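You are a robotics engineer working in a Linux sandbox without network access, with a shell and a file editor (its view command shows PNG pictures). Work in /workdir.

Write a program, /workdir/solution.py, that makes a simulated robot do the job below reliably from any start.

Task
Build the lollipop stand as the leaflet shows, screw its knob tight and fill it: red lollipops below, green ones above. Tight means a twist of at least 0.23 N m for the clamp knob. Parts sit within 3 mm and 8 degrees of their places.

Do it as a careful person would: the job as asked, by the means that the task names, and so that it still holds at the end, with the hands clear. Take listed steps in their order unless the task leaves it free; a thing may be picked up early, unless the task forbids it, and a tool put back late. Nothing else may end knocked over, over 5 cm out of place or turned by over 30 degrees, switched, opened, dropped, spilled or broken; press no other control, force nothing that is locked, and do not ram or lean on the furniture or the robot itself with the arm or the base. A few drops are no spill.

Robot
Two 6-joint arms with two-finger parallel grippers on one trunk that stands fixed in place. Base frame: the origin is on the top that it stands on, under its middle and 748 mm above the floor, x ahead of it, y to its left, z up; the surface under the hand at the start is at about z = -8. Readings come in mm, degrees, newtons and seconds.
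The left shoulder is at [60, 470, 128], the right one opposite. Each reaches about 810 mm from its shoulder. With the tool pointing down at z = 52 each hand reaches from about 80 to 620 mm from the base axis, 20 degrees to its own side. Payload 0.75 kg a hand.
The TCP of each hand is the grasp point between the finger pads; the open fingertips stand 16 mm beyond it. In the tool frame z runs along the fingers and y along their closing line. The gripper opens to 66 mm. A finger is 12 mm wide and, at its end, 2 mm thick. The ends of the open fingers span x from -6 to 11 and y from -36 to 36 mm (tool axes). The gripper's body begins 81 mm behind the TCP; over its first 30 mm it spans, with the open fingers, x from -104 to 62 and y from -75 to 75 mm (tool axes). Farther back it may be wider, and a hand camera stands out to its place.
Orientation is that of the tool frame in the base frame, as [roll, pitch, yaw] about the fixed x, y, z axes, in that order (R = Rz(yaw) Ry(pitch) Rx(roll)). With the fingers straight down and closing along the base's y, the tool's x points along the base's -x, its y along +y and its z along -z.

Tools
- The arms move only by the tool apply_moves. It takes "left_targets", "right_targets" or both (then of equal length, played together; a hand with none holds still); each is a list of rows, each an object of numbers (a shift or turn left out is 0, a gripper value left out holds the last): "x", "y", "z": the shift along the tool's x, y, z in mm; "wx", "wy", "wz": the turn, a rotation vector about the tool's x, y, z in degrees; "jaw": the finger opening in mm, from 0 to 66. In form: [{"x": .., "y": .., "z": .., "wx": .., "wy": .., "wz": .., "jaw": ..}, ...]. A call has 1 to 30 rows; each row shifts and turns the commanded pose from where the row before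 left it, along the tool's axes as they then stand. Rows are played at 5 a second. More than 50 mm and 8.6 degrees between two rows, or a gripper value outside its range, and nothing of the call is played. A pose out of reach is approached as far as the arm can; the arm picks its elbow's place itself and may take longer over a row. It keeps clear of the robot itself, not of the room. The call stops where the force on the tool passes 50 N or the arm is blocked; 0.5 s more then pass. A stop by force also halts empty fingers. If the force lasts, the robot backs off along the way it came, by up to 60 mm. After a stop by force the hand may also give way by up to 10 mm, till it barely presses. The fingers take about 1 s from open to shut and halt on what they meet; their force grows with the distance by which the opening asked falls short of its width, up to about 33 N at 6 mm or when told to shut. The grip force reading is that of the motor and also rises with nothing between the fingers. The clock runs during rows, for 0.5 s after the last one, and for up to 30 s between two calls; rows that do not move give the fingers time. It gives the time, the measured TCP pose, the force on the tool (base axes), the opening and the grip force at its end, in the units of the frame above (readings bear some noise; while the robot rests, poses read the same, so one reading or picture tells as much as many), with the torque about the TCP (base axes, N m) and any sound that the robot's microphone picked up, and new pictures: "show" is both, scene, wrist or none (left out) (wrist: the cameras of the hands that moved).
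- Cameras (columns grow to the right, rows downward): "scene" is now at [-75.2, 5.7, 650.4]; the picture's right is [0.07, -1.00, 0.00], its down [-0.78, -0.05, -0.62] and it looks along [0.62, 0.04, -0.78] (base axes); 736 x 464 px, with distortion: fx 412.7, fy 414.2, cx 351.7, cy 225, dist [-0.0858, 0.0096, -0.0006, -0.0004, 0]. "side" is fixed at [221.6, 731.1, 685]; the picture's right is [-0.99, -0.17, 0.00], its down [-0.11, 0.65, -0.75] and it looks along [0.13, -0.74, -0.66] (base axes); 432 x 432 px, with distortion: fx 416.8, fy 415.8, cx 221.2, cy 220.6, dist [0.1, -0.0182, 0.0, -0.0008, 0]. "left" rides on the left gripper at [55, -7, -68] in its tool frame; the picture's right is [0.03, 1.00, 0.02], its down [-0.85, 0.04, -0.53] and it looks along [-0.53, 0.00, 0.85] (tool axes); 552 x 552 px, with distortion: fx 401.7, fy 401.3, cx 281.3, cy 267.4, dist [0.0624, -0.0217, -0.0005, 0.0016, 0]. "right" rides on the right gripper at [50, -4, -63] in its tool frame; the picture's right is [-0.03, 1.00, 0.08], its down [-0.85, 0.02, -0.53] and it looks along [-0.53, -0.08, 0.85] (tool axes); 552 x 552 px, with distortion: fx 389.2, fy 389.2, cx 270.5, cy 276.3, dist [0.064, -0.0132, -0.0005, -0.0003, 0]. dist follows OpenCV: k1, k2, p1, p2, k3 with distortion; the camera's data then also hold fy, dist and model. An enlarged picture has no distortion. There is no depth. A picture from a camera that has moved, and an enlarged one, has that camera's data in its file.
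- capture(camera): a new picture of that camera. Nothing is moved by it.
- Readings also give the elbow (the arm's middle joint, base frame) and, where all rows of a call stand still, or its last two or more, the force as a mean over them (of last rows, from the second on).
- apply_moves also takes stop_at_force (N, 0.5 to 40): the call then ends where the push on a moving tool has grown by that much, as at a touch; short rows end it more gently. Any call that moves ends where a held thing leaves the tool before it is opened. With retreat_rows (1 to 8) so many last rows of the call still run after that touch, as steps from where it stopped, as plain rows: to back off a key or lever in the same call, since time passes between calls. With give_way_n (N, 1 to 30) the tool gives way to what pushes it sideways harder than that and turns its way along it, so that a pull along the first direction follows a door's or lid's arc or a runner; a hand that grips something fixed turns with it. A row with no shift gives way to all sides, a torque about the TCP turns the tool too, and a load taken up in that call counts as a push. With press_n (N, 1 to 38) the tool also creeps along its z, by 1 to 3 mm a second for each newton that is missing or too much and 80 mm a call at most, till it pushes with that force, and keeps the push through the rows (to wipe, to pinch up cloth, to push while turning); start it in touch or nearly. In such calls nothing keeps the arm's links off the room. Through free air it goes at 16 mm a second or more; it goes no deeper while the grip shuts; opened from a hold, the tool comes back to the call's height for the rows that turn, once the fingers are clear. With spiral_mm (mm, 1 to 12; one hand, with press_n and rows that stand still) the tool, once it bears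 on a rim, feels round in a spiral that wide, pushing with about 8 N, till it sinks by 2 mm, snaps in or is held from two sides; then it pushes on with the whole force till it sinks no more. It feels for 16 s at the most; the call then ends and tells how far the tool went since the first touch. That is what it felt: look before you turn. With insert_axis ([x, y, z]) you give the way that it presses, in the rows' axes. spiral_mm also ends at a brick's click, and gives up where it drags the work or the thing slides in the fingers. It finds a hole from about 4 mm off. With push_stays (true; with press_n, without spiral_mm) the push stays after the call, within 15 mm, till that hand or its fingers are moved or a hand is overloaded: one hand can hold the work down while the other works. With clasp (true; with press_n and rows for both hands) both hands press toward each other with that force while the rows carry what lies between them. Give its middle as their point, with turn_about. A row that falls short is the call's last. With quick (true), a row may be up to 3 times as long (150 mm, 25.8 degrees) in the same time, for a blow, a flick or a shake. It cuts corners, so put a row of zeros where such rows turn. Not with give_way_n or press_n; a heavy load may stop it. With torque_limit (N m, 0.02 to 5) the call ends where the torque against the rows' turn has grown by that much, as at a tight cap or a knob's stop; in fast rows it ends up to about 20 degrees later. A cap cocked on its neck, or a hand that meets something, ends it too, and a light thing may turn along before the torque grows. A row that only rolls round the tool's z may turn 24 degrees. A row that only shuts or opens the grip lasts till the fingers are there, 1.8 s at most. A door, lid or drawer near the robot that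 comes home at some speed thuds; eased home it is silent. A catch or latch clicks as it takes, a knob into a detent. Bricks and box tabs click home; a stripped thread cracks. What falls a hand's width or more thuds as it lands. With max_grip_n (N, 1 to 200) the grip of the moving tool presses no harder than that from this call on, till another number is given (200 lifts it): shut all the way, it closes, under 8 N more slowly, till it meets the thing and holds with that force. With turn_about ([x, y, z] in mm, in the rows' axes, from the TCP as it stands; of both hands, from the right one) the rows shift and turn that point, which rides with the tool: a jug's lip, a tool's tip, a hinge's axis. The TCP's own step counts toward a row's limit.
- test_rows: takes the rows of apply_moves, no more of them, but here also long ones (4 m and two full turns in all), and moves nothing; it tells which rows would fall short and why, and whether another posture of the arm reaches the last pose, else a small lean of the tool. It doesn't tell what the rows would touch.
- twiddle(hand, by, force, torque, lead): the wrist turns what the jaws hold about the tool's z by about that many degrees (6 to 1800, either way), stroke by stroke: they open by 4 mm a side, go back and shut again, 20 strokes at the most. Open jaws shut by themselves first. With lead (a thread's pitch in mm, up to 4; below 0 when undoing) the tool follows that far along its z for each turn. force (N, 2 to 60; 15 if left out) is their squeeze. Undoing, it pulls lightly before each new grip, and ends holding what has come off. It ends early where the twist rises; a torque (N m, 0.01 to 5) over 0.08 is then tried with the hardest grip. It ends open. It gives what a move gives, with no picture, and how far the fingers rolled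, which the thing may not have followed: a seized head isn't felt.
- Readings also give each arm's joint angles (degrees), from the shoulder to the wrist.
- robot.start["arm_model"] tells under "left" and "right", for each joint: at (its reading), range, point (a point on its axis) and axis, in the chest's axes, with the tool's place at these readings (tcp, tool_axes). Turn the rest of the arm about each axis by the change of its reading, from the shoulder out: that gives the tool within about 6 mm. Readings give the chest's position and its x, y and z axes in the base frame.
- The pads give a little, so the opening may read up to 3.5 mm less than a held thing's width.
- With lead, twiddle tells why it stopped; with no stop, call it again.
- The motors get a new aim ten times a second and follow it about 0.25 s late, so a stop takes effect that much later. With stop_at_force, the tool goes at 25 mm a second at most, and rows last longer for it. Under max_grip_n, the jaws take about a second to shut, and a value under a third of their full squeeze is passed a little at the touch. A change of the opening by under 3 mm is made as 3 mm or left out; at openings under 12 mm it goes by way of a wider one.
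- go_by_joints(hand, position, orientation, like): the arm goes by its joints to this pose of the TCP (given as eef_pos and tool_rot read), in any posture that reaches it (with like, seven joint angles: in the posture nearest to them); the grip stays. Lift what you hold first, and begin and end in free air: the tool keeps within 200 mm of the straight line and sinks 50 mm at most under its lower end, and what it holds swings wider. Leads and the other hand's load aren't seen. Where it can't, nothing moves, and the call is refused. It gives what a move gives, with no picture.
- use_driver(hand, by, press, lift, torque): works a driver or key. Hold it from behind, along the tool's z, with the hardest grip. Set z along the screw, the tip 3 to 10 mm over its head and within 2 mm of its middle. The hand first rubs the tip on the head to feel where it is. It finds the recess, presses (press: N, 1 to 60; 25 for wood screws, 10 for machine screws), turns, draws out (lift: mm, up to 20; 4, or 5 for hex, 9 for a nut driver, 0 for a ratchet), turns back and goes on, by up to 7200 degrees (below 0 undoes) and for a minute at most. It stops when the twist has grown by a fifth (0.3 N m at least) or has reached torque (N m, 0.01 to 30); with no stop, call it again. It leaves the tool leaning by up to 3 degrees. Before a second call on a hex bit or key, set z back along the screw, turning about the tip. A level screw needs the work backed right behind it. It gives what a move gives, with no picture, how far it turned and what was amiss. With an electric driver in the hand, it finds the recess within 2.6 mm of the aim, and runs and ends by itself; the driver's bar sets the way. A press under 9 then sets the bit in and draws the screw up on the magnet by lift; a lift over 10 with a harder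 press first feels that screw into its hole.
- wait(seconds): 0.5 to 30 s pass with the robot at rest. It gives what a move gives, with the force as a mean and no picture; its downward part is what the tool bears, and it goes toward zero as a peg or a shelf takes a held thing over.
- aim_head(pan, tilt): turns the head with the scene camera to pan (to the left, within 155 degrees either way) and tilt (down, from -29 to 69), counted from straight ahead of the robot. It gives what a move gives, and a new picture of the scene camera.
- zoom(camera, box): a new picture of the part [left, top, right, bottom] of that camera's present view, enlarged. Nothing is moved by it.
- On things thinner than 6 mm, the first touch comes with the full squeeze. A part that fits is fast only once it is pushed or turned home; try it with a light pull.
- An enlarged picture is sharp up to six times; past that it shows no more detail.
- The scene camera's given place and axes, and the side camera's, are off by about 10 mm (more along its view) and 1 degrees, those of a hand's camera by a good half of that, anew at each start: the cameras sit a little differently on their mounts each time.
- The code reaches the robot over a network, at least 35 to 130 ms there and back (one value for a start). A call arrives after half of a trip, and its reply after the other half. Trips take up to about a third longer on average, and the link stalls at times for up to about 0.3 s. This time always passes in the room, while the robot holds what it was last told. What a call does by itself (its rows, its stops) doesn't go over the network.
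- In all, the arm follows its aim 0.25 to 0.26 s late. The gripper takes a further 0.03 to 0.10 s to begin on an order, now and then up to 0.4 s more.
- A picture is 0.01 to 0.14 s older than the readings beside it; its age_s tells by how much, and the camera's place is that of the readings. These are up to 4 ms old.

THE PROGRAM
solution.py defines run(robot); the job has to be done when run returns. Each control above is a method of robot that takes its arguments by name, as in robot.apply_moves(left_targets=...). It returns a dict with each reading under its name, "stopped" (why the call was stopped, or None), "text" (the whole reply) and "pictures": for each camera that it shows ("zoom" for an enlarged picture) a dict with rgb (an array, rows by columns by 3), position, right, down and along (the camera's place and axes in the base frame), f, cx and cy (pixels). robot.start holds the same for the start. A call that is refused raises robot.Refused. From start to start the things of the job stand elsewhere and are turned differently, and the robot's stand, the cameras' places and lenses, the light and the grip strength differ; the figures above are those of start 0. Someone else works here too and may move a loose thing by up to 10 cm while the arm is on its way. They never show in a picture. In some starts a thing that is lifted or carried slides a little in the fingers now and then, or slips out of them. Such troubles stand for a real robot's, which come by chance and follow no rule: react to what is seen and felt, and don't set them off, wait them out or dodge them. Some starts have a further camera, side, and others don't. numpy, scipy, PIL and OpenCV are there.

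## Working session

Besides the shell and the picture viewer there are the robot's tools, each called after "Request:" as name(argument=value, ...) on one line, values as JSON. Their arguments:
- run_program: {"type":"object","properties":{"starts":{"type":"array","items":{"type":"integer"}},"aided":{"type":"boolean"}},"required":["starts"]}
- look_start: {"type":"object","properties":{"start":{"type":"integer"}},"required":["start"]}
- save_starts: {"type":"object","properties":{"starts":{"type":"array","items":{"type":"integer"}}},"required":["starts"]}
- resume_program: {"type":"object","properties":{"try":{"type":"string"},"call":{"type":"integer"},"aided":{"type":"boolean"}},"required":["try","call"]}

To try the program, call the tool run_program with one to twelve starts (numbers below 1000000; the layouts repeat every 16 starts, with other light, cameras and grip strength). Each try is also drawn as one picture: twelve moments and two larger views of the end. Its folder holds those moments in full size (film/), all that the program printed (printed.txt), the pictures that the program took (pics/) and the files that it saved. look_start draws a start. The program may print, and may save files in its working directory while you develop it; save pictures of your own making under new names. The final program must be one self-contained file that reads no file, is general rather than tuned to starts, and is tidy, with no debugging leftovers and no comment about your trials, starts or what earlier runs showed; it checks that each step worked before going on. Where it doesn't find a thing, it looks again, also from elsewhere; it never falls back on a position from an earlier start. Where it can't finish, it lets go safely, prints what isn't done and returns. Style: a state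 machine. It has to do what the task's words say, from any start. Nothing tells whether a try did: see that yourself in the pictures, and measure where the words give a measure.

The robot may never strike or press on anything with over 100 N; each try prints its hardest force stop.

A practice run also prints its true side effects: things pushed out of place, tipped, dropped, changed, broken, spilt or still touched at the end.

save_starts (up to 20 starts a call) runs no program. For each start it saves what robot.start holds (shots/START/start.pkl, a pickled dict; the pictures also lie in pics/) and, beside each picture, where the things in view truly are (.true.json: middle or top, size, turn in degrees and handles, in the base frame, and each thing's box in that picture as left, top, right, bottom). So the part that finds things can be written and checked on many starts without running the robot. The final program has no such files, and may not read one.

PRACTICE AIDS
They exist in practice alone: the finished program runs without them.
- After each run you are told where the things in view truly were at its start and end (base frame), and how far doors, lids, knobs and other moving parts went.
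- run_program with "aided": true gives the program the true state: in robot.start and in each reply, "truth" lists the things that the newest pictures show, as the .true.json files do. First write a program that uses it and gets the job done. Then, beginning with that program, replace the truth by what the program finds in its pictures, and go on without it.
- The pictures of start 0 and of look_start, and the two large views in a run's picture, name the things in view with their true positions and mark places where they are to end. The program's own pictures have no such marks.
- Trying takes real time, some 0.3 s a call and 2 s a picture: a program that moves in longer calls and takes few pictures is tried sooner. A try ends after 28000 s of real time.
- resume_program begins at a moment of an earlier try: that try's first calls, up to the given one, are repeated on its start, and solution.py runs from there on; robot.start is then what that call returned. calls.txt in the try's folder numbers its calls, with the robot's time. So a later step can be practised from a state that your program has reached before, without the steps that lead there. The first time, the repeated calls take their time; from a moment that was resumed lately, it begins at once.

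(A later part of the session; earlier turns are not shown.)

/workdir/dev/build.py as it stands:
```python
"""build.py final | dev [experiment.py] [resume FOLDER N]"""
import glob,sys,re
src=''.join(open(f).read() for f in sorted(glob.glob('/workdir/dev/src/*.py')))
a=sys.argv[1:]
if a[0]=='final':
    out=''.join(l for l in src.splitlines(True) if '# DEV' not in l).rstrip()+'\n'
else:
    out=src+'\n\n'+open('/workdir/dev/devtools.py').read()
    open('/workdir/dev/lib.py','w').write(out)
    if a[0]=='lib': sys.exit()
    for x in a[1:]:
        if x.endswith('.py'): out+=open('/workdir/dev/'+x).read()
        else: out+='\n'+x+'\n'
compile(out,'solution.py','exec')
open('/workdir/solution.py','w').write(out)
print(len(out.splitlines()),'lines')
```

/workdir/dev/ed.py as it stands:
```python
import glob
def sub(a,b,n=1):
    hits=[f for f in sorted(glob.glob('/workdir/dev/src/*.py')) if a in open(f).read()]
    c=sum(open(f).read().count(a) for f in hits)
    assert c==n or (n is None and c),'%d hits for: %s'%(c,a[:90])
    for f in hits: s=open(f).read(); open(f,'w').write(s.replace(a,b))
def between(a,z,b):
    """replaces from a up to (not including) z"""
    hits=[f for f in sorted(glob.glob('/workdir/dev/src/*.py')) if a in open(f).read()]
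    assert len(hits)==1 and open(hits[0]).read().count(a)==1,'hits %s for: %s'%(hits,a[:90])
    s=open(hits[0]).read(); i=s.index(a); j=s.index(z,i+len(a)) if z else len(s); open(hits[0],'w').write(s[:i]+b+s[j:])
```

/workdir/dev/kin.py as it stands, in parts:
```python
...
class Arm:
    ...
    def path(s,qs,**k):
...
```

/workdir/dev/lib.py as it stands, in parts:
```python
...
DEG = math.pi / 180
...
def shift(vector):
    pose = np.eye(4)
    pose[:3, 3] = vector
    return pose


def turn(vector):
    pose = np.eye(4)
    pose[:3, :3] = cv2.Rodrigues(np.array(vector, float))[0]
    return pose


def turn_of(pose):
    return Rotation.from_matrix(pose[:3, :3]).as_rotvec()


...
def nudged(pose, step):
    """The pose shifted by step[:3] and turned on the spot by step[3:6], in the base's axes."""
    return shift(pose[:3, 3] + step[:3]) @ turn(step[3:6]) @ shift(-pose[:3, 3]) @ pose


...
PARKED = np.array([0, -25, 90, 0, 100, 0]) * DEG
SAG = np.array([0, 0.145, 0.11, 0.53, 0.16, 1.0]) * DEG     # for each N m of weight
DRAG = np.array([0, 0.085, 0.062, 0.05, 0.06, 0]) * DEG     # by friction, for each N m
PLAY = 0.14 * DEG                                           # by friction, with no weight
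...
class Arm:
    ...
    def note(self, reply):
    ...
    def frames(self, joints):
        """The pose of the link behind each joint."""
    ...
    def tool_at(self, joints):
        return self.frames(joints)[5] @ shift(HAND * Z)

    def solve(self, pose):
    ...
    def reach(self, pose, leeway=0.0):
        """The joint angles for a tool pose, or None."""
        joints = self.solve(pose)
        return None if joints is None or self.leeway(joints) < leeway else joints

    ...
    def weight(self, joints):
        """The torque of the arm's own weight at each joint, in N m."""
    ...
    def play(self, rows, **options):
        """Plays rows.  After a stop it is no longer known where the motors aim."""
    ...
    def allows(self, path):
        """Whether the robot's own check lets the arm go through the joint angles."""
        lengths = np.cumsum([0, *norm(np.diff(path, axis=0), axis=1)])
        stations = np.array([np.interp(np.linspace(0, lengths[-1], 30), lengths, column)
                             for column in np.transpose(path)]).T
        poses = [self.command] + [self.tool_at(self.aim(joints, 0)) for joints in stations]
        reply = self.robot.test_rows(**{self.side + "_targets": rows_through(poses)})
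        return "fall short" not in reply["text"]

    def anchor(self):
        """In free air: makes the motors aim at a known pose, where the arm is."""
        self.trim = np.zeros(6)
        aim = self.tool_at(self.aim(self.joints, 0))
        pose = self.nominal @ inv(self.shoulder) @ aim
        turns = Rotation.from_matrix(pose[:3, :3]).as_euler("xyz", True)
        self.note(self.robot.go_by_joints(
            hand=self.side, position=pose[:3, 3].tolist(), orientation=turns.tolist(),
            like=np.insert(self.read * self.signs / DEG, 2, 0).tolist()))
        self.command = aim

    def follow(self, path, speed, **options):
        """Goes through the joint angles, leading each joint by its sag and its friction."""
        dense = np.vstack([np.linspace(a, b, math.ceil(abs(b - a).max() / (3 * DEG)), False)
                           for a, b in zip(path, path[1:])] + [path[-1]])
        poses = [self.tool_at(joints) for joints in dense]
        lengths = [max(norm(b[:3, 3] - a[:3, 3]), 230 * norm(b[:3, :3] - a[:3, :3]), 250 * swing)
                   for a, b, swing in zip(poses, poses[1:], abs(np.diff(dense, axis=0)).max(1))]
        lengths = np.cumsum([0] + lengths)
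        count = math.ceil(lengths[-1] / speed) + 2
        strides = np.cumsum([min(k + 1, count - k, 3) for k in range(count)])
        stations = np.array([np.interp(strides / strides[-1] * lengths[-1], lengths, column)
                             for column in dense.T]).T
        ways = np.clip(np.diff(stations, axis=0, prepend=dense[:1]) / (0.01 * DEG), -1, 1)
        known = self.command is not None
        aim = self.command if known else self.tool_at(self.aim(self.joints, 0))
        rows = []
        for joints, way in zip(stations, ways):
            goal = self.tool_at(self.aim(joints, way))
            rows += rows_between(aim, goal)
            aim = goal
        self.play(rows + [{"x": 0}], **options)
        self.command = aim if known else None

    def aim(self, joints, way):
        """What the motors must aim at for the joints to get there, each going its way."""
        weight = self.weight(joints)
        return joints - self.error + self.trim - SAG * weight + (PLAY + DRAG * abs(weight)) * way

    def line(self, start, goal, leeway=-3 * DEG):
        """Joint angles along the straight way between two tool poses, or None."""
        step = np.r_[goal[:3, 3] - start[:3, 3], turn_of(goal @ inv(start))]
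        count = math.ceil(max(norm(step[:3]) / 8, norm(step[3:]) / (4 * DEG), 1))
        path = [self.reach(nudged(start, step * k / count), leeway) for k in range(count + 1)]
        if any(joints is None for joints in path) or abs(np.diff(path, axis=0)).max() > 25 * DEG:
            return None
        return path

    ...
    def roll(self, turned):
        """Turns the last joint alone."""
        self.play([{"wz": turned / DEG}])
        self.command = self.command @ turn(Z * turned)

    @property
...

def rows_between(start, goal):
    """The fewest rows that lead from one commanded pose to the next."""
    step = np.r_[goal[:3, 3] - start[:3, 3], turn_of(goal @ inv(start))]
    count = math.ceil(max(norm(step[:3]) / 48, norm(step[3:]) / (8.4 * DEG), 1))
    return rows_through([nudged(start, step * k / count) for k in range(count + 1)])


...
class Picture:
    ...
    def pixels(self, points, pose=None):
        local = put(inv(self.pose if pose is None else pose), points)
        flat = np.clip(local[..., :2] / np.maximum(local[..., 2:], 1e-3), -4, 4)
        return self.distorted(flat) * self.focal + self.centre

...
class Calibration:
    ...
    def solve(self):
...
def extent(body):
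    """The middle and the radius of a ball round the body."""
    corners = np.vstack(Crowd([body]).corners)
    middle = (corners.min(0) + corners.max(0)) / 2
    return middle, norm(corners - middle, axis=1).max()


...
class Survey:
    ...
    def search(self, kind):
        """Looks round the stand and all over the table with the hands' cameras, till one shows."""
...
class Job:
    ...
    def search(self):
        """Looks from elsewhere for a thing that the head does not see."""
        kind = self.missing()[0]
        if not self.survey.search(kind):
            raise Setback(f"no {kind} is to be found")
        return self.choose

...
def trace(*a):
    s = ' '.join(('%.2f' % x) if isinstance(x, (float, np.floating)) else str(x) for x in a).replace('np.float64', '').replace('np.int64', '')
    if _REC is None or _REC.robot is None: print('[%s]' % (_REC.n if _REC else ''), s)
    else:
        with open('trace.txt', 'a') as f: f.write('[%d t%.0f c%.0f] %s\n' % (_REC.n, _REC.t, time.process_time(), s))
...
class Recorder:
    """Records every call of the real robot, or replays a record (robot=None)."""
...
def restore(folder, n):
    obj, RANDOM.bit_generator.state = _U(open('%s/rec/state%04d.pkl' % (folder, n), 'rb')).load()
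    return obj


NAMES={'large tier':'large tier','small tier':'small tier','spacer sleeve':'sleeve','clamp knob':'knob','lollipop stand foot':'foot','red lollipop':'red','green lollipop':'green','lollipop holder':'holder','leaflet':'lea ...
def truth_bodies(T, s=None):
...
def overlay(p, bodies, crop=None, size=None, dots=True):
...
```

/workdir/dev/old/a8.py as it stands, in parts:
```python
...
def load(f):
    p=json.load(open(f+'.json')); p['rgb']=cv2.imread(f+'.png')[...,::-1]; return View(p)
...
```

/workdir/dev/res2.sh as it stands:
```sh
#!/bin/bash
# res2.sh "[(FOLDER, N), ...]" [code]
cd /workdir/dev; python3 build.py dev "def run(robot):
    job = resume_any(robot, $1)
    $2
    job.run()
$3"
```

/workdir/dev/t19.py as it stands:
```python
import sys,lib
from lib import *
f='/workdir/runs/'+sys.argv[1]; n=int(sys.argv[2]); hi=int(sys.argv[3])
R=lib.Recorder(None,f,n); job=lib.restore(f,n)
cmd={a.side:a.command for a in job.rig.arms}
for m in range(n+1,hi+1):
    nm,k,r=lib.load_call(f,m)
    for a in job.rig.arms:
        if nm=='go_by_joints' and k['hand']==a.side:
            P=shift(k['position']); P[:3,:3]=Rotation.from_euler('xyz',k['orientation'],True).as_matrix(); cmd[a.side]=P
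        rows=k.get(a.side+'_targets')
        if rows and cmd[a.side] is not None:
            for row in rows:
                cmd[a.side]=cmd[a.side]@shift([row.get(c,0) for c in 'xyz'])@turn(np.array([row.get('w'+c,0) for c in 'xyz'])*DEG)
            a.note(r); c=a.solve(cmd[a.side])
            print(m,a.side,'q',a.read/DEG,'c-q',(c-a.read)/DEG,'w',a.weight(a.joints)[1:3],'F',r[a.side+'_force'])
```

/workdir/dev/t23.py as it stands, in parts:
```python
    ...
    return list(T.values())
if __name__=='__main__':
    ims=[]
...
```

```bash
cd /workdir/dev; export OMP_NUM_THREADS=1; sed -i "s/P\[:3,:3\]=Rotation.from_euler('xyz',k\['orientation'\],True).as_matrix(); cmd\[a.side\]=P/P[:3,:3]=Rotation.from_euler('xyz',k['orientation'],True).as_matrix(); cmd[a.side]=a.shoulder@inv(a.nominal)@P/" t19.py; python3 t19.py 023_start11 395 600 | grep right | awk 'NR<12 || NR%6==0' | cut -c1-150; sed -n '398,412p' ../runs/023_start11/calls.txt | cut -c1-150
```

```text
397 right q [  0.89 -25.07  90.09  -1.22 100.29   0.94] c-q [ 0.02 -0.14 -0.78 -0.   -0.34  0.3 ] w [2.43 4.13] F [-4.4, 0.2, -5.7]
406 right q [  0.89 -25.04  90.05  -1.22 100.31   0.94] c-q [ 0.02 -0.16 -0.74 -0.   -0.35  0.3 ] w [2.43 4.13] F [-5.5, 0.5, -5.8]
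407 right q [  52.35   26.23   53.5    -1.39   98.26 -126.79] c-q [-0.04 -0.48 -0.51 -0.   -0.43 -0.27] w [8.   4.03] F [-4.2, -5.7, -2.5]
408 right q [  60.98   34.95   47.49   -1.44   97.72 -148.81] c-q [ 0.14 -0.45 -0.72  0.05 -0.28 -0.24] w [8.73 4.  ] F [-7.1, -14.0, -4.0]
410 right q [  61.08   34.67   52.67   -1.46   92.95 -148.99] c-q [ 0.11 -2.37  0.41  0.17 -0.62 -0.06] w [8.73 4.02] F [10.5, 17.6, 3.9]
411 right q [  61.09   34.14   55.39   -1.27   90.3  -148.91] c-q [-0.07 -2.05  0.04  0.04 -0.27  0.15] w [8.7  4.03] F [9.2, 16.9, 3.0]
412 right q [  61.03   34.13   55.4    -1.27   90.3  -148.98] c-q [-0.   -2.05  0.03  0.04 -0.27  0.22] w [8.7  4.03] F [4.4, 7.6, -0.1]
413 right q [  61.07   33.74   56.08   -1.39   89.62 -148.82] c-q [-0.08 -0.84  0.2   0.12 -0.42 -0.1 ] w [8.67 4.04] F [1.1, 2.0, 4.7]
414 right q [  61.08   33.75   56.08   -1.42   89.62 -134.31] c-q [-0.09 -0.85  0.2   0.15 -0.42  0.39] w [8.69 4.06] F [4.1, 7.8, 8.9]
415 right q [  61.12   33.68   56.2    -1.49   89.51 -119.38] c-q [-0.13 -0.78  0.07  0.22 -0.31  0.46] w [8.72 4.09] F [5.1, 8.8, 8.1]
416 right q [  61.07   33.73   56.11   -1.4    89.58 -104.63] c-q [-0.08 -0.83  0.16  0.13 -0.38  0.71] w [8.75 4.12] F [0.2, -0.6, 1.3]
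417 right q [ 61.08  33.62  56.35  -1.41  89.35 -89.32] c-q [-0.09 -0.71 -0.08  0.13 -0.15  0.4 ] w [8.78 4.16] F [6.9, 11.4, 10.1]
423 right q [61.11 33.63 56.37 -1.51 89.31  0.53] c-q [-0.12 -0.72 -0.1   0.23 -0.11  0.55] w [8.93 4.3 ] F [-2.7, -4.2, 0.0]
429 right q [61.05 33.65 56.35 -1.41 89.31 90.55] c-q [-0.06 -0.75 -0.07  0.13 -0.12  0.52] w [8.79 4.17] F [2.7, 5.7, 3.4]
435 right q [ 61.04  33.68  56.34  -1.38  89.32 165.76] c-q [-0.05 -0.78 -0.07  0.11 -0.12  0.32] w [8.65 4.03] F [0.4, 1.3, 0.8]
442 right q [  61.18   34.43   55.56   -1.47   90.08 -148.81] c-q [-0.   -1.58 -0.33  0.17  0.06 -0.18] w [8.72 4.03] F [6.3, 7.7, 0.4]
448 right q [  61.07   34.31   55.22   -1.56   90.4  -119.43] c-q [-0.02 -1.19  0.41  0.24 -0.69  0.42] w [8.76 4.08] F [1.7, 4.2, 3.8]
454 right q [ 61.04  34.27  55.36  -1.53  90.43 -29.28] c-q [ 0.01 -1.15  0.27  0.2  -0.73  0.27] w [8.95 4.27] F [-1.3, -1.6, 1.3]
460 right q [61.07 34.13 55.65 -1.34 90.15 60.37] c-q [-0.02 -1.02 -0.02  0.02 -0.44  0.62] w [8.89 4.23] F [4.8, 10.7, 8.4]
466 right q [ 61.    34.28  55.46  -1.29  90.11 150.49] c-q [ 0.05 -1.16  0.17 -0.03 -0.4   0.5 ] w [8.71 4.04] F [0.8, 2.6, -0.8]
472 right q [  61.     34.87   46.98   -1.46   98.1  -148.6 ] c-q [ 0.07 -0.82 -0.63  0.08 -0.2  -0.45] w [8.72 3.99] F [-6.4, -12.2, -5.8]
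479 right q [  61.12   33.97   55.79   -1.7    89.77 -148.37] c-q [ 0.04 -0.86  0.1   0.07 -0.37 -0.01] w [8.69 4.04] F [4.9, 10.5, 10.4]
485 right q [ 61.11  33.72  56.31  -1.78  89.53 -58.89] c-q [ 0.05 -0.61 -0.42  0.15 -0.13  0.52] w [8.86 4.23] F [-0.4, -0.4, 0.7]
491 right q [61.23 33.72 56.39 -1.87 89.51 31.46] c-q [-0.07 -0.61 -0.5   0.24 -0.11  0.16] w [8.91 4.28] F [-1.8, -1.4, 0.4]
497 right q [ 61.29  33.81  56.29  -1.84  89.39 121.58] c-q [-0.12 -0.71 -0.39  0.21  0.01  0.04] w [8.73 4.09] F [3.7, 7.0, 4.0]
503 right q [ 61.06  34.53  49.    -1.49  96.45 -29.51] c-q [-0.01 -0.27 -1.3   0.09  0.35 -0.45] w [8.95 4.25] F [-5.6, -10.7, -4.9]
510 right q [  60.94   34.22   56.36   -1.2    89.36 -134.44] c-q [ 0.03 -0.56 -0.2  -0.02 -0.4   0.25] w [8.72 4.05] F [4.4, 10.1, 10.8]
516 right q [ 61.03  33.92  56.93  -1.42  88.74 -44.35] c-q [-0.06 -0.26 -0.78  0.19  0.22  0.16] w [8.9  4.26] F [0.1, 1.9, 2.4]
522 right q [60.99 33.95 56.94 -1.35 88.77 45.52] c-q [-0.01 -0.29 -0.78  0.12  0.19  0.29] w [8.91 4.26] F [-0.1, -0.3, 1.8]
528 right q [ 60.93  33.93  57.04  -1.21  88.68 135.64] c-q [ 0.05 -0.27 -0.89 -0.02  0.28  0.17] w [8.71 4.06] F [1.1, 2.2, 1.8]
534 right q [ 60.99  34.43  49.52  -1.37  96.07 -16.46] c-q [ 0.02 -0.07 -1.68  0.01  0.52 -0.47] w [8.95 4.26] F [1.6, 2.2, 3.3]
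541 right q [  61.03   34.46   55.48   -1.42   90.23 -148.77] c-q [ 0.11  0.05 -1.36 -0.05  0.63 -0.51] w [8.72 4.03] F [-0.3, 0.7, 2.8]
547 right q [ 61.04  34.01  56.32  -1.54  89.37 -74.26] c-q [ 0.08 -0.18 -1.31  0.04  0.64  0.11] w [8.85 4.19] F [-1.8, -3.6, -1.9]
553 right q [61.09 33.89 56.6  -1.63 89.24 15.82] c-q [ 0.03 -0.06 -1.59  0.14  0.77  0.03] w [8.94 4.29] F [-1.3, -1.7, 1.1]
559 right q [ 61.09  33.89  56.66  -1.54  89.15 105.8 ] c-q [ 0.03 -0.05 -1.65  0.05  0.86  0.05] w [8.77 4.12] F [0.2, 2.2, 1.9]
565 right q [ 61.02  34.16  50.78  -1.32  94.94 166.1 ] c-q [ 0.12  0.26 -2.48 -0.17  0.98 -0.32] w [8.67 4.  ] F [-8.5, -13.1, -5.9]
572 right q [  61.01   34.37   53.84   -1.44   91.73 -149.12] c-q [ 0.2   0.33 -2.66 -0.05  1.09 -0.18] w [8.71 4.03] F [-6.0, -11.2, -4.5]
578 right q [  60.97   33.72   56.41   -1.5    89.28 -104.42] c-q [ 0.09  0.09 -1.86  0.11  0.83  0.27] w [8.75 4.13] F [-5.1, -9.9, -0.2]
584 right q [ 61.01  33.62  56.67  -1.53  89.22 -14.27] c-q [ 0.05  0.19 -2.13  0.13  0.9   0.12] w [8.92 4.3 ] F [0.5, 0.1, -1.2]
590 right q [61.09 33.67 56.61 -1.53 89.23 75.7 ] c-q [-0.02  0.14 -2.07  0.13  0.88  0.15] w [8.82 4.2 ] F [2.1, 4.9, 2.0]
596 right q [ 60.98  33.6   56.81  -1.35  88.84 165.71] c-q [ 0.08  0.21 -2.27 -0.04  1.28  0.14] w [8.65 4.03] F [-0.9, -1.4, 0.7]
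398 690.8 s apply_moves
399 691.7 s go_by_joints
400 698.4 s apply_moves
401 700.4 s apply_moves
402 700.5 s capture
403 702.9 s apply_moves
404 705.0 s apply_moves
405 706.2 s apply_moves
406 707.1 s apply_moves
407 713.9 s apply_moves
408 715.9 s apply_moves
409 716.0 s capture
410 718.2 s apply_moves
411 720.3 s apply_moves
412 721.3 s apply_moves
```

```bash
cd /workdir/dev; export OMP_NUM_THREADS=1; cat > t24.py <<'EOF'
import sys,lib
from lib import *
f='/workdir/runs/'+sys.argv[1]; n=int(sys.argv[2]); hi=int(sys.argv[3]); side=sys.argv[4]
R=lib.Recorder(None,f,n); job=lib.restore(f,n); a=[x for x in job.rig.arms if x.side==side][0]
a.nominal=shift([60, 470 if a.side == 'left' else -470, 127.9]); a.shoulder=a.nominal
calls=[(m,)+pickle.load(open('%s/rec/%04d.pkl'%(f,m),'rb')) for m in range(n+1,hi+1)]
def run(fn,verbose=False):
    cmd=None; D=[]
    for m,nm,k,r in calls:
        if nm=='go_by_joints' and k['hand']==side:
            cmd=shift(k['position']); cmd[:3,:3]=Rotation.from_euler('xyz',k['orientation'],True).as_matrix()
        rows=k.get(side+'_targets')
        if rows and cmd is not None:
            for row in rows: cmd=cmd@fn(np.array([row.get(c,0) for c in 'xyz']),np.array([row.get('w'+c,0) for c in 'xyz']))
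            a.note(r); c=a.solve(cmd); F=a.frames(a.read); T=a.tool_at(a.read)[:3,3]
            tau=np.array([fr[:3,ax]@(np.cross(T-fr[:3,3],r[side+'_force'])/1000+r[side+'_ft_torque']) for fr,ax in zip(F,(2,1,1,2,1,2))])
            D.append((m,(c-a.read+SAG*a.weight(a.read))/DEG,tau,len(rows)))
    E=np.array([d[1] for d in D]); TA=np.array([d[2] for d in D])
    k=(np.diff(E,axis=0)*np.diff(TA,axis=0)).sum(0)/(np.diff(TA,axis=0)**2).sum(0)
    res=E-k*TA
    if verbose:
        print(k)
        for d,r in list(zip(D,res))[::int(sys.argv[5])]: print(d[0],d[3],d[1],r)
    return res[:10].mean(0),res[-15:].mean(0)
print('exact',*run(lambda t,w:shift(t)@turn(w*DEG),True))
for dt,dw in((1,1),(2,2),(1,2)): print('round',dt,dw,*run(lambda t,w:shift(t.round(dt))@turn(w.round(dw)*DEG)))
def eul(o):
    def g(t,w):
        P=shift(t); P[:3,:3]=Rotation.from_euler(o,w,True).as_matrix(); return P
    return g
for o in('xyz','XYZ'): print(o,*run(eul(o)))
print('turn first',*run(lambda t,w:turn(w*DEG)@shift(t)))
for th in(0.01,0.03,0.06,0.1): print('dead',th,*run(lambda t,w:shift(t)@turn(w*DEG*(norm(w)>th))))
EOF
python3 t24.py 023_start11 395 672 right 12
```

```text
[-0.01  0.03 -0.08  0.    0.04 -0.26]
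397 4 [ 0.02  0.21 -0.32  0.01 -0.28  0.29] [ 0.02  0.19 -0.13  0.01 -0.34  0.3 ]
418 1 [-0.09  0.51  0.48  0.09 -0.23  0.4 ] [-0.09  0.55  0.35  0.09 -0.2   0.39]
430 1 [-0.07  0.47  0.46  0.24 -0.21  0.22] [-0.08  0.47  0.48  0.24 -0.22  0.22]
443 5 [-0.17  0.78 -0.23  0.05  0.04 -0.15] [-0.16  0.74  0.1   0.05 -0.09 -0.16]
455 1 [ 0.03  0.18  0.68  0.13 -0.66  0.48] [ 0.03  0.22  0.59  0.13 -0.64  0.46]
467 1 [ 0.07  0.18  0.48 -0.01 -0.29  0.61] [ 0.07  0.18  0.46 -0.01 -0.29  0.61]
480 1 [ 0.05  0.45  0.47  0.04 -0.3   0.1 ] [ 0.05  0.57  0.05  0.04 -0.21  0.09]
492 1 [-0.09  0.62  0.04  0.28 -0.11  0.25] [-0.08  0.62 -0.    0.28 -0.1   0.24]
504 21 [ 0.06  1.06 -1.04 -0.14  0.33 -0.75] [ 0.06  1.02 -0.73 -0.14  0.21 -0.74]
517 1 [-0.05  0.96 -0.22  0.16  0.15  0.16] [-0.05  0.97 -0.06  0.16  0.07  0.14]
529 1 [-0.    0.95 -0.39  0.15  0.18  0.11] [-0.01  0.99 -0.56  0.15  0.23  0.11]
542 5 [ 0.09  0.64 -0.02 -0.1  -0.24 -0.37] [ 0.1   0.74 -0.36 -0.1  -0.16 -0.37]
554 1 [ 0.05  1.21 -1.09  0.1   0.77  0.15] [ 0.05  1.22 -1.08  0.1   0.75  0.13]
566 1 [ 0.11  1.49 -2.01 -0.12  0.85 -0.32] [ 0.11  1.46 -1.83 -0.12  0.79 -0.32]
579 1 [ 0.11  1.32 -1.38  0.05  0.83  0.09] [ 0.11  1.38 -1.6   0.06  0.88  0.07]
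591 1 [-0.03  1.42 -1.69  0.2   1.04  0.15] [-0.03  1.46 -1.89  0.2   1.09  0.14]
604 5 [ 0.25  1.84 -2.09 -0.09  0.72 -0.36] [ 0.24  1.84 -1.98 -0.09  0.66 -0.36]
616 1 [ 0.11  1.91 -1.47 -0.11  1.37  0.22] [ 0.11  1.99 -1.79 -0.11  1.45  0.21]
628 1 [ 0.38  1.89 -1.61  0.24  1.42  0.08] [ 0.37  2.01 -2.09  0.24  1.54  0.08]
641 6 [ 0.27  1.21 -1.97 -0.28  0.42 -0.75] [ 0.27  1.17 -1.74 -0.28  0.32 -0.75]
653 1 [ 0.07  1.54 -1.41 -0.16  1.25  0.54] [ 0.07  1.59 -1.61 -0.16  1.29  0.52]
666 5 [ 0.21  2.17 -3.11 -0.08  1.82 -0.53] [ 0.21  2.13 -2.79 -0.08  1.69 -0.54]
exact [-0.01  0.07  0.19  0.05 -0.35  0.12] [ 0.12  1.59 -2.16 -0.13  1.28 -0.26]
round 1 1 [ 0.18 -0.42  1.01  0.05 -0.62 -0.49] [ 0.22 -1.45  3.55 -0.05 -3.07 -5.91]
round 2 2 [-0.01  0.08  0.19  0.03 -0.35  0.11] [ 0.04  1.63 -2.21  0.03  1.33  0.2 ]
round 1 2 [ 0.01  0.13  0.05  0.03 -0.26  0.13] [-0.01  0.59  0.02  0.03  0.13  0.17]
xyz [ 0.    0.24  0.37 -0.19 -0.17  0.2 ] [ 0.16  1.79 -1.9  -0.53  1.5  -0.14]
XYZ [-0.03 -0.1   0.02  0.28 -0.56  0.04] [ 0.07  1.37 -2.38  0.26  1.02 -0.39]
turn first [ 3.67 -5.04  9.65 -0.08 -4.62  3.91] [ 5.   -7.09 13.58 -0.21 -5.66  4.79]
dead 0.01 [-0.01  0.07  0.19  0.05 -0.35  0.12] [ 0.12  1.59 -2.16 -0.13  1.28 -0.22]
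dead 0.03 [-0.01  0.07  0.19  0.05 -0.35  0.12] [ 0.11  1.6  -2.18 -0.12  1.3  -0.38]
dead 0.06 [-0.01  0.1   0.2   0.01 -0.34  0.14] [ 0.11  1.67 -2.23 -0.16  1.39 -1.2 ]
dead 0.1 [-0.02  0.19  0.04  0.06 -0.17  0.18] [ 0.03  2.53 -3.71  0.03  2.86 -0.43]
```

```bash
cd /workdir/dev; export OMP_NUM_THREADS=1; cat > t25.py <<'EOF'
import sys,lib,glob
from lib import *
H={'exact':lambda t,w:(t,w),'r1,2':lambda t,w:(t.round(1),w.round(2)),'r1,3':lambda t,w:(t.round(1),w.round(3)),'r1,rad4':lambda t,w:(t.round(1),(w*DEG).round(4)/DEG),'r1,rad3':lambda t,w:(t.round(1),(w*DEG).round(3)/DEG),'r2,2':lambda t,w:(t.round(2),w.round(2)),'r1,1':lambda t,w:(t.round(1),w.round(1))}
for folder in sys.argv[1:]:
  f='/workdir/runs/'+folder; R=lib.Recorder(None,f,0); job=lib.restore(f,0)
  calls=[]
  for p in sorted(glob.glob(f+'/rec/[0-9]*.pkl')):
    if os.path.getsize(p)<60000: calls.append(pickle.load(open(p,'rb')))
  for a in job.rig.arms:
    side=a.side; a.nominal=shift([60, 470 if a.side == 'left' else -470, 127.9]); a.shoulder=a.nominal
    for name,h in H.items():
        cmd=None; E=[]
        for nm,k,r in calls:
            if nm=='go_by_joints' and k['hand']==side:
                cmd=shift(k['position']); cmd[:3,:3]=Rotation.from_euler('xyz',k['orientation'],True).as_matrix()
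            rows=k.get(side+'_targets')
            if rows and (isinstance(r,str) or 'press_n' in k or r['stopped'] or 'out of reach' in r['text']): cmd=None
            if rows and cmd is not None:
                for row in rows:
                    t,w=h(np.array([row.get(c,0) for c in 'xyz'],float),np.array([row.get('w'+c,0) for c in 'xyz'],float)); cmd=cmd@shift(t)@turn(w*DEG)
                a.note(r); c=a.solve(cmd)
                if c is not None and abs(a.read-PARKED).max()<10*DEG:
                    P=a.tool_at(a.read); E.append(np.r_[cmd[:3,3]-P[:3,3],turn_of(cmd@inv(P))/DEG])
        print(folder,side,name,len(E),np.std(E,0))
EOF
python3 t25.py 018_start5 018_start9
```

```text
Traceback (most recent call last):
  File "/workdir/dev/t25.py", line 5, in <module>
    f='/workdir/runs/'+folder; R=lib.Recorder(None,f,0); job=lib.restore(f,0)
                                                             ~~~~~~~~~~~^^^^^
  File "/workdir/dev/lib.py", line 2159, in restore
    obj, RANDOM.bit_generator.state = _U(open('%s/rec/state%04d.pkl' % (folder, n), 'rb')).load()
                                         ~~~~^^^^^^^^^^^^^^^^^^^^^^^^^^^^^^^^^^^^^^^^^^^^
FileNotFoundError: [Errno 2] No such file or directory: '/workdir/runs/018_start5/rec/state0000.pkl'
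```

```bash
cd /workdir/dev; export OMP_NUM_THREADS=1; sed -i 's/job=lib.restore(f,0)/job=lib.restore(f,1)/' t25.py; python3 t25.py 018_start5 018_start9
```

```text
018_start5 left exact 32 [1.19 1.29 2.03 0.13 0.32 0.22]
018_start5 left r1,2 32 [0.92 0.54 1.54 0.12 0.31 0.21]
018_start5 left r1,3 32 [1.06 0.6  1.59 0.13 0.32 0.21]
018_start5 left r1,rad4 32 [1.14 0.59 1.62 0.13 0.32 0.23]
018_start5 left r1,rad3 32 [2.72 1.73 2.79 0.57 0.51 0.61]
018_start5 left r2,2 32 [1.01 1.19 1.96 0.12 0.31 0.21]
018_start5 left r1,1 32 [2.86 2.21 2.5  0.52 0.63 0.62]
018_start5 right exact 59 [2.11 1.58 2.04 0.15 0.45 0.2 ]
018_start5 right r1,2 59 [1.72 0.74 2.12 0.15 0.45 0.21]
018_start5 right r1,3 59 [1.91 0.84 2.04 0.15 0.46 0.2 ]
018_start5 right r1,rad4 59 [1.92 0.77 2.12 0.15 0.44 0.19]
018_start5 right r1,rad3 59 [4.24 1.67 2.35 0.4  0.59 0.37]
018_start5 right r2,2 59 [1.97 1.45 2.11 0.15 0.45 0.21]
018_start5 right r1,1 59 [6.03 1.67 2.38 0.38 0.64 0.8 ]
018_start9 left exact 28 [1.7  1.12 2.4  0.2  0.32 0.25]
018_start9 left r1,2 28 [1.56 0.95 2.01 0.18 0.31 0.22]
018_start9 left r1,3 28 [1.67 1.02 2.23 0.2  0.32 0.25]
018_start9 left r1,rad4 28 [1.67 1.   2.26 0.21 0.33 0.26]
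018_start9 left r1,rad3 28 [2.72 2.95 3.13 0.38 0.64 0.38]
018_start9 left r2,2 28 [1.59 1.09 2.18 0.18 0.31 0.22]
018_start9 left r1,1 28 [15.98  2.76  5.09  0.87  1.32  1.35]
018_start9 right exact 41 [2.88 1.02 2.59 0.27 0.52 0.26]
018_start9 right r1,2 41 [2.09 0.73 3.19 0.24 0.52 0.26]
018_start9 right r1,3 41 [2.2  0.77 2.92 0.27 0.51 0.26]
018_start9 right r1,rad4 41 [2.02 0.81 2.86 0.29 0.51 0.24]
018_start9 right r1,rad3 41 [4.45 1.   3.15 0.7  0.86 0.38]
018_start9 right r2,2 41 [2.71 1.03 2.73 0.24 0.52 0.26]
018_start9 right r1,1 41 [3.16 2.19 4.52 0.9  0.76 0.74]
```

```bash
cd /workdir/dev; cat > /tmp/e.py <<'EOF'
from ed import *
between('def rows_between(start, goal):', None, '''def poses_between(start, goal, stride, swing):
    """Poses along the straight way after the start, no farther apart than stride and swing."""
    step = np.r_[goal[:3, 3] - start[:3, 3], turn_of(goal @ inv(start))]
    count = math.ceil(max(norm(step[:3]) / stride, norm(step[3:]) / swing, 1))
    return [nudged(start, step * (k + 1) / count) for k in range(count)]


def rows_through(aim, poses):
    """Rows from the aim through the poses, rounded as the robot rounds them, and their end."""
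    rows = []
    for pose in poses:
        move = inv(aim) @ pose
        step, swing = move[:3, 3].round(1), (turn_of(move) / DEG).round(2)
        aim = aim @ shift(step) @ turn(swing * DEG)
        rows.append(dict(zip(("x", "y", "z", "wx", "wy", "wz"), np.r_[step, swing].tolist())))
    return rows, aim


''')
sub('''        poses = [self.command] + [self.tool_at(self.aim(joints, 0)) for joints in stations]
        reply = self.robot.test_rows(**{self.side + "_targets": rows_through(poses)})
''', '''        rows, _ = rows_through(self.command, [self.tool_at(self.aim(joints, 0)) for joints in stations])
        reply = self.robot.test_rows(**{self.side + "_targets": rows})
''')
sub('''        aim = self.command if known else self.tool_at(self.aim(self.joints, 0))
        rows = []
        for joints, way in zip(stations, ways):
            goal = self.tool_at(self.aim(joints, way))
            rows += rows_between(aim, goal)
            aim = goal
''', '''        aims = [self.command if known else self.tool_at(self.aim(self.joints, 0))]
        for joints, way in zip(stations, ways):
            aims += poses_between(aims[-1], self.tool_at(self.aim(joints, way)), 48, 8.4 * DEG)
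        rows, aim = rows_through(aims[0], aims[1:])
''')
sub('''        step = np.r_[goal[:3, 3] - start[:3, 3], turn_of(goal @ inv(start))]
        count = math.ceil(max(norm(step[:3]) / 8, norm(step[3:]) / (4 * DEG), 1))
        path = [self.reach(nudged(start, step * k / count), leeway) for k in range(count + 1)]
''', '''        path = [self.reach(pose, leeway) for pose in (start, *poses_between(start, goal, 8, 4 * DEG))]
''')
sub('''        self.play([{"wz": turned / DEG}])
        self.command = self.command @ turn(Z * turned)
''', '''        rows, self.command = rows_through(self.command, [self.command @ turn(Z * turned)])
        self.play(rows)
''')
sub('''    def aim(self, joints, way):
        """What the motors must aim at for the joints to get there, each going its way."""
        weight = self.weight(joints)
        return joints - self.error + self.trim - SAG * weight + (PLAY + DRAG * abs(weight)) * way
''', '''    def aim(self, joints, way=0):
        """The pose that the motors must aim at for the joints to get there, each going its way."""
        weight = self.weight(joints)
        lead = self.trim - SAG * weight + (PLAY + DRAG * abs(weight)) * way
        return self.tool_at(joints - self.error + lead)
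''')
sub('self.tool_at(self.aim(joints, 0))', 'self.aim(joints)')
sub('self.tool_at(self.aim(self.joints, 0))', 'self.aim(self.joints)', 2)
sub('self.tool_at(self.aim(joints, way))', 'self.aim(joints, way)')
EOF
PYTHONPATH=. python3 /tmp/e.py; ./res2.sh "[('018_start11',395),('018_start0',386),('018_start7',405)]" "job.resume='steady'; job.twists=[]; job.jammed=False; job.twist=0; job.rig.arms[0].command=job.rig.arms[1].command=None" "def checkpoint(job):
    if job.resume in ('choose','recover'): raise SystemExit"
```

```text
2228 lines
```

Request:
resume_program(try="018_start11", call=395, aided=true)

```text
start 11: the program ran to its end; ended at 1121 s after 301 calls; force stops 0; side effects: none; picture: runs/024_start11/film.png
truly, at the start (base frame, mm): large tier middle [225.0, 312.0, 6.0], turned 157.0 degrees; small tier middle [287.0, -226.0, 6.0], turned 81.0 degrees; spacer sleeve middle [110.0, -146.0, 13.0], turned -164.0 degrees; red lollipop middle [199.0, -17.0, 1.0], turned -121.0 degrees; green lollipop middle [443.0, 96.0, 27.0], turned 167.0 degrees; green lollipop middle [447.0, 104.0, 10.0], turned -100.0 degrees; red lollipop middle [486.0, 63.0, 1.0], turned 69.0 degrees; green lollipop middle [491.0, -132.0, 1.0], turned 23.0 degrees; red lollipop middle [537.0, -379.0, 1.0], turned -93.0 degrees; green lollipop middle [451.0, -288.0, 5.0], turned 146.0 degrees; red lollipop middle [286.0, -386.0, 1.0], turned 119.0 degrees; clamp knob middle [330.0, -305.0, 6.0], turned -108.0 degrees; lollipop stand foot middle [314.0, -18.0, 65.0], turned -55.0 degrees; lollipop holder middle [427.0, -184.0, 10.0], turned -92.0 degrees; lollipop holder middle [432.0, 191.0, 10.0], turned -75.0 degrees; leaflet middle [677.0, 51.0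, 119.0], turned -81.0 degrees
truly, at the end (base frame, mm): large tier middle [316.0, -19.0, 43.0], turned 127.0 degrees; small tier middle [316.0, -19.0, 108.0], turned 125.0 degrees; spacer sleeve middle [316.0, -19.0, 76.0], turned -128.0 degrees; red lollipop middle [199.0, -17.0, 1.0], turned -121.0 degrees; green lollipop middle [443.0, 96.0, 27.0], turned 167.0 degrees; green lollipop middle [447.0, 104.0, 10.0], turned -100.0 degrees; red lollipop middle [486.0, 63.0, 1.0], turned 69.0 degrees; green lollipop middle [491.0, -132.0, 1.0], turned 23.0 degrees; red lollipop middle [537.0, -379.0, 1.0], turned -93.0 degrees; green lollipop middle [451.0, -288.0, 5.0], turned 146.0 degrees; red lollipop middle [286.0, -386.0, 1.0], turned 119.0 degrees; clamp knob middle [316.0, -19.0, 134.0], turned 7.0 degrees
The knob is tight with a twist of 0.39 N m.
```

```bash
cd /workdir/dev; cut -c1-200 ../runs/024_start11/trace.txt | grep -v "STATE\|stand\|stroke"
```

```text
[402 t700 c1] pre-grasp [-1.53 -0.59  0.  ] 0.61
[404 t705 c1]   arrive [-0.41 -0.58  0.47] [-0.05  0.03 -0.08]
[405 t706 c1] grip 11.30 11.95 32.60
[411 t720 c1]   arrive [-0.52 -0.31  1.52] [-0.16  0.12  0.11]
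[442 t763 c2]   arrive [-0.25 -0.03 -2.58] [ 0.07 -0.09 -0.09]
[444 t766 c2]   arrive [ 0.06 -0.12  1.02] [-0.16  0.12 -0.16]
[475 t808 c2]   arrive [-0.14 -0.24 -2.29] [-0.35  0.25 -0.05]
[477 t812 c2]   arrive [0.19 0.57 3.92] [ 0.16 -0.05  0.16]
[479 t815 c2]   arrive [ 0.47  0.06 -1.28] [ 0.07 -0.09 -0.07]
[510 t858 c3]   arrive [-0.44 -0.31 -3.28] [-0.02  0.08  0.16]
[512 t862 c3]   arrive [0.18 0.39 1.82] [ 0.02 -0.   -0.22]
[514 t865 c3]   arrive [ 0.37  0.08 -0.89] [ 0.07 -0.09 -0.03]
[545 t907 c3]   arrive [-0.23  0.07 -1.59] [-0.11  0.03  0.07]
[576 t949 c4]   arrive [0.05 0.47 0.73] [ 0.2   0.09 -0.11]
[607 t991 c4]   arrive [-0.29  0.05  0.31] [-0.11  0.03  0.06]
[638 t1034 c5]   arrive [-0.08  0.31 -2.78] [ 0.16 -0.05  0.08]
[640 t1038 c5]   arrive [-0.58 -0.37  2.72] [-0.02  0.08  0.21]
[642 t1041 c5]   arrive [ 1.31 -0.51 -1.59] [-0.06 -0.06 -0.11]
[644 t1044 c5]   arrive [0.22 0.31 2.  ] [-0.02 -0.14 -0.1 ]
[657 t1057 c5] stiff [0.09 0.01 0.02 0.03 0.01 0.03 0.03 0.01 0.06 0.09 0.05 0.02 0.04 0.06 0.03 0.04 0.1  0.12 0.17 0.26]
[664 t1070 c5]   arrive [-0.06  0.07  0.5 ] [ 0.   -0.22  0.15]
[667 t1074 c5] twist 0.21 -73.80 [314.61 -23.41 145.4 ] [2.2, 4.2, 6.1] [247.07 -10.07  51.92] [-0.9, 7.3, 2.8]
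[668 t1075 c5] twist 0.28 -70.89 [314.61 -23.41 145.4 ] [2.1, 3.1, 7.2] [247.07 -10.07  51.92] [-0.3, 7.0, 3.0]
[669 t1076 c5] twist 0.32 -67.97 [314.61 -23.41 145.4 ] [2.0, 2.5, 4.8] [247.07 -10.07  51.92] [-1.8, 7.2, 1.7]
[670 t1077 c5] twist 0.33 -65.24 [314.51 -23.41 145.39] [3.0, 3.8, 4.8] [247.07 -10.07  51.92] [-1.7, 7.7, 2.9]
[671 t1078 c5] twist 0.37 -62.40 [314.41 -23.51 145.29] [7.0, 11.5, 10.7] [247.08 -10.09  51.92] [-1.2, 6.0, 1.0]
[672 t1078 c5] twist 0.33 -59.30 [314.41 -23.51 145.29] [2.3, 1.4, 2.7] [247.08 -10.09  51.92] [-2.5, 7.4, 3.7]
[673 t1079 c5] twist 0.35 -56.70 [314.41 -23.61 145.29] [-2.9, -6.1, 0.2] [247.08 -10.09  51.92] [-2.6, 7.7, 3.0]
[674 t1080 c5] twist 0.37 -53.41 [314.31 -23.61 145.29] [-3.1, -6.3, -0.2] [247.08 -10.09  51.92] [-1.2, 7.5, 1.8]
[675 t1081 c5] twist 0.37 -52.58 [314.31 -23.61 145.29] [-1.8, -3.8, 0.6] [247.08 -10.09  51.92] [-1.1, 7.2, 2.5]
[676 t1082 c5] twist 0.35 -51.78 [314.31 -23.61 145.29] [-0.8, -3.7, -0.5] [247.08 -10.09  51.92] [-2.2, 6.9, 3.4]
[677 t1082 c5] twist 0.39 -49.00 [314.31 -23.61 145.29] [-2.7, -5.9, -0.1] [247.08 -10.09  51.92] [-2.2, 7.3, 2.8]
[678 t1083 c5] twist 0.41 -47.60 [314.31 -23.61 145.29] [3.1, 4.3, 3.8] [247.08 -10.09  51.92] [-1.1, 7.5, 2.4]
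[679 t1084 c5] twist 0.43 -46.97 [314.3  -23.61 145.28] [-2.0, -5.0, 0.2] [247.08 -10.09  51.92] [-1.8, 8.4, 3.4]
[686 t1091 c5] view left 0 0.80
[688 t1095 c6] view left 1 0.54
[692 t1109 c7]   refit 0.62 0.62
[692 t1109 c7] measured [-0.04  0.03  0.11] [0. 0. 0.] 4 0.62
[692 t1109 c7] knob gap 0.11 0.39 158
```

```bash
cd /workdir/dev; export OMP_NUM_THREADS=1; cat t23.py | head -20; cat > t26.py <<'EOF'
import sys,lib,glob,re,json
from lib import *
def things(s):
    D={}
    for p in glob.glob('/workdir/shots/%d/**/*.true.json'%s,recursive=True):
        T=json.load(open(p)); T=T['things'] if isinstance(T,dict) else T
        for t in T: D[t['name'],tuple(t['centre'])]=t
    return list(D.values())
if __name__=='__main__':
  ims=[]
  for f in sorted(glob.glob('/workdir/runs/%s_start*'%sys.argv[1])):
    s=int(f.split('start')[1]); n=int(re.search(r'\[(\d+) [^\n]*STATE choose',open(f+'/trace.txt').read())[1])
    R=lib.Recorder(None,f,n); job=lib.restore(f,n); T=things(s); p=job.survey.before
    miss=[]
    for t in T:
        k=NAMES[t['name']]
        if k=='leaflet':
            b=[b for b in job.rig.things if b.kind==k][0]; tb=truth_bodies([t],1)[0]; print(s,'leaflet',b.place-tb.place,turn_of(b.pose@inv(tb.pose))[2]/DEG,round(b.scale/1.04,2),round(tb.scale,2)); continue
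        d=min([norm(extent(b)[0]-t['centre']) for b in job.rig.things if b.kind==k]+[999])
        if d>9: print(s,k,t['centre'],round(d)); miss.append(t)
    if miss:
        im=overlay(p,[b for b in job.rig.things if b.kind=='leaflet'])
        for t in miss: cv2.circle(im,tuple(p.pixels(np.array(t['centre'])).astype(int)),22,(255,0,255),1)
        cv2.putText(im,str(s),(5,18),0,0.6,(255,0,255),2); ims.append(im)
  ims+=[ims[0]*0]*(len(ims)%2)
  cv2.imwrite('m.png',np.vstack([np.hstack(ims[i:i+2]) for i in range(0,len(ims),2)]))
EOF
python3 build.py lib; python3 t26.py 018
```

```text
import json,glob,os,numpy as np,cv2,math
S=sorted(int(s) for s in os.listdir('/workdir/shots'))
def things(s):
    T={}
    for f in glob.glob('/workdir/shots/%d/pics/*.true.json'%s):
        J=json.load(open(f)); J=J['things'] if isinstance(J,dict) else J
        for t in J: T[(t['name'],tuple(t['centre']))]=t
    return list(T.values())
if __name__=='__main__':
    ims=[]
    for s in S:
        T=things(s); im=np.full((150,240,3),235,np.uint8); k=0.17
        P=lambda x,y:(int((120-y*k)*8),int((135-x*k)*8))
        for y in(-470,470): cv2.rectangle(im,P(168,y+115),P(-100,y-115),(90,90,90),-1,shift=3)
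        n=0
        for t in sorted(T,key=lambda t:'d lollipop' in t['name'] or 'n lollipop' in t['name']):
            c=t['centre']; a=math.radians(t['yaw']); u=np.array([math.cos(a),math.sin(a)]); v=np.array([-u[1],u[0]]); nm=t['name']
            if nm in('red lollipop','green lollipop'):
                n+=1; h=np.array(c[:2])+u*29*math.sin(math.radians(t['tilt'])); e=np.array(c[:2])-u*41*math.sin(math.radians(t['tilt']))
                cv2.line(im,P(*h),P(*e),(0,0,0) if 78<t['tilt']<84 else (255,0,255),1,cv2.LINE_AA,3); cv2.circle(im,P(*h),20,(0,0,255) if nm[0]=='r' else (0,150,0),-1,cv2.LINE_AA,3)
0 leaflet [ 6.75 -2.9   0.15] -1.3164186019196518 0.95 0.98
1 green [392.0, 245.0, 9.0] 10
11 green [443.0, 96.0, 27.0] 11
11 green [447.0, 104.0, 10.0] 10
11 red [486.0, 63.0, 1.0] 28
11 red [286.0, -386.0, 1.0] 9
11 leaflet [ 3.68 -4.61 -0.08] -0.5949622475788525 0.93 0.95
2 red [484.0, -411.0, 6.0] 11
2 leaflet [-18.98 -12.68   1.25] -2.107143074579963 0.98 0.94
3 red [424.0, 102.0, 2.0] 10
3 leaflet [ 9.94 -2.61 -0.28] -0.6670033127553124 0.94 0.95
5 red [420.0, 473.0, 9.0] 10
5 green [420.0, -198.0, 36.0] 10
5 leaflet [ 2.39  0.2  -0.81] 0.481882485688583 1.06 1.08
6 leaflet [ 2.87 -5.56  0.02] -0.5046782522433164 1.03 1.06
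7 red [417.0, 212.0, 3.0] 10
7 green [361.0, 97.0, 3.0] 10
7 red [463.0, 303.0, 3.0] 10
7 green [392.0, -241.0, 3.0] 10
7 holder [415.0, -163.0, 18.0] 9
7 leaflet [134.91  96.56   0.19] -0.7153782761593401 0.9 1.05
8 red [408.0, 58.0, 10.0] 13
8 leaflet [ 13.95 -14.55  -0.22] 1.604228298329856 1.02 1.07
9 leaflet [ 5.32  1.26 -0.34] 0.22238261642619409 0.98 1.01
```

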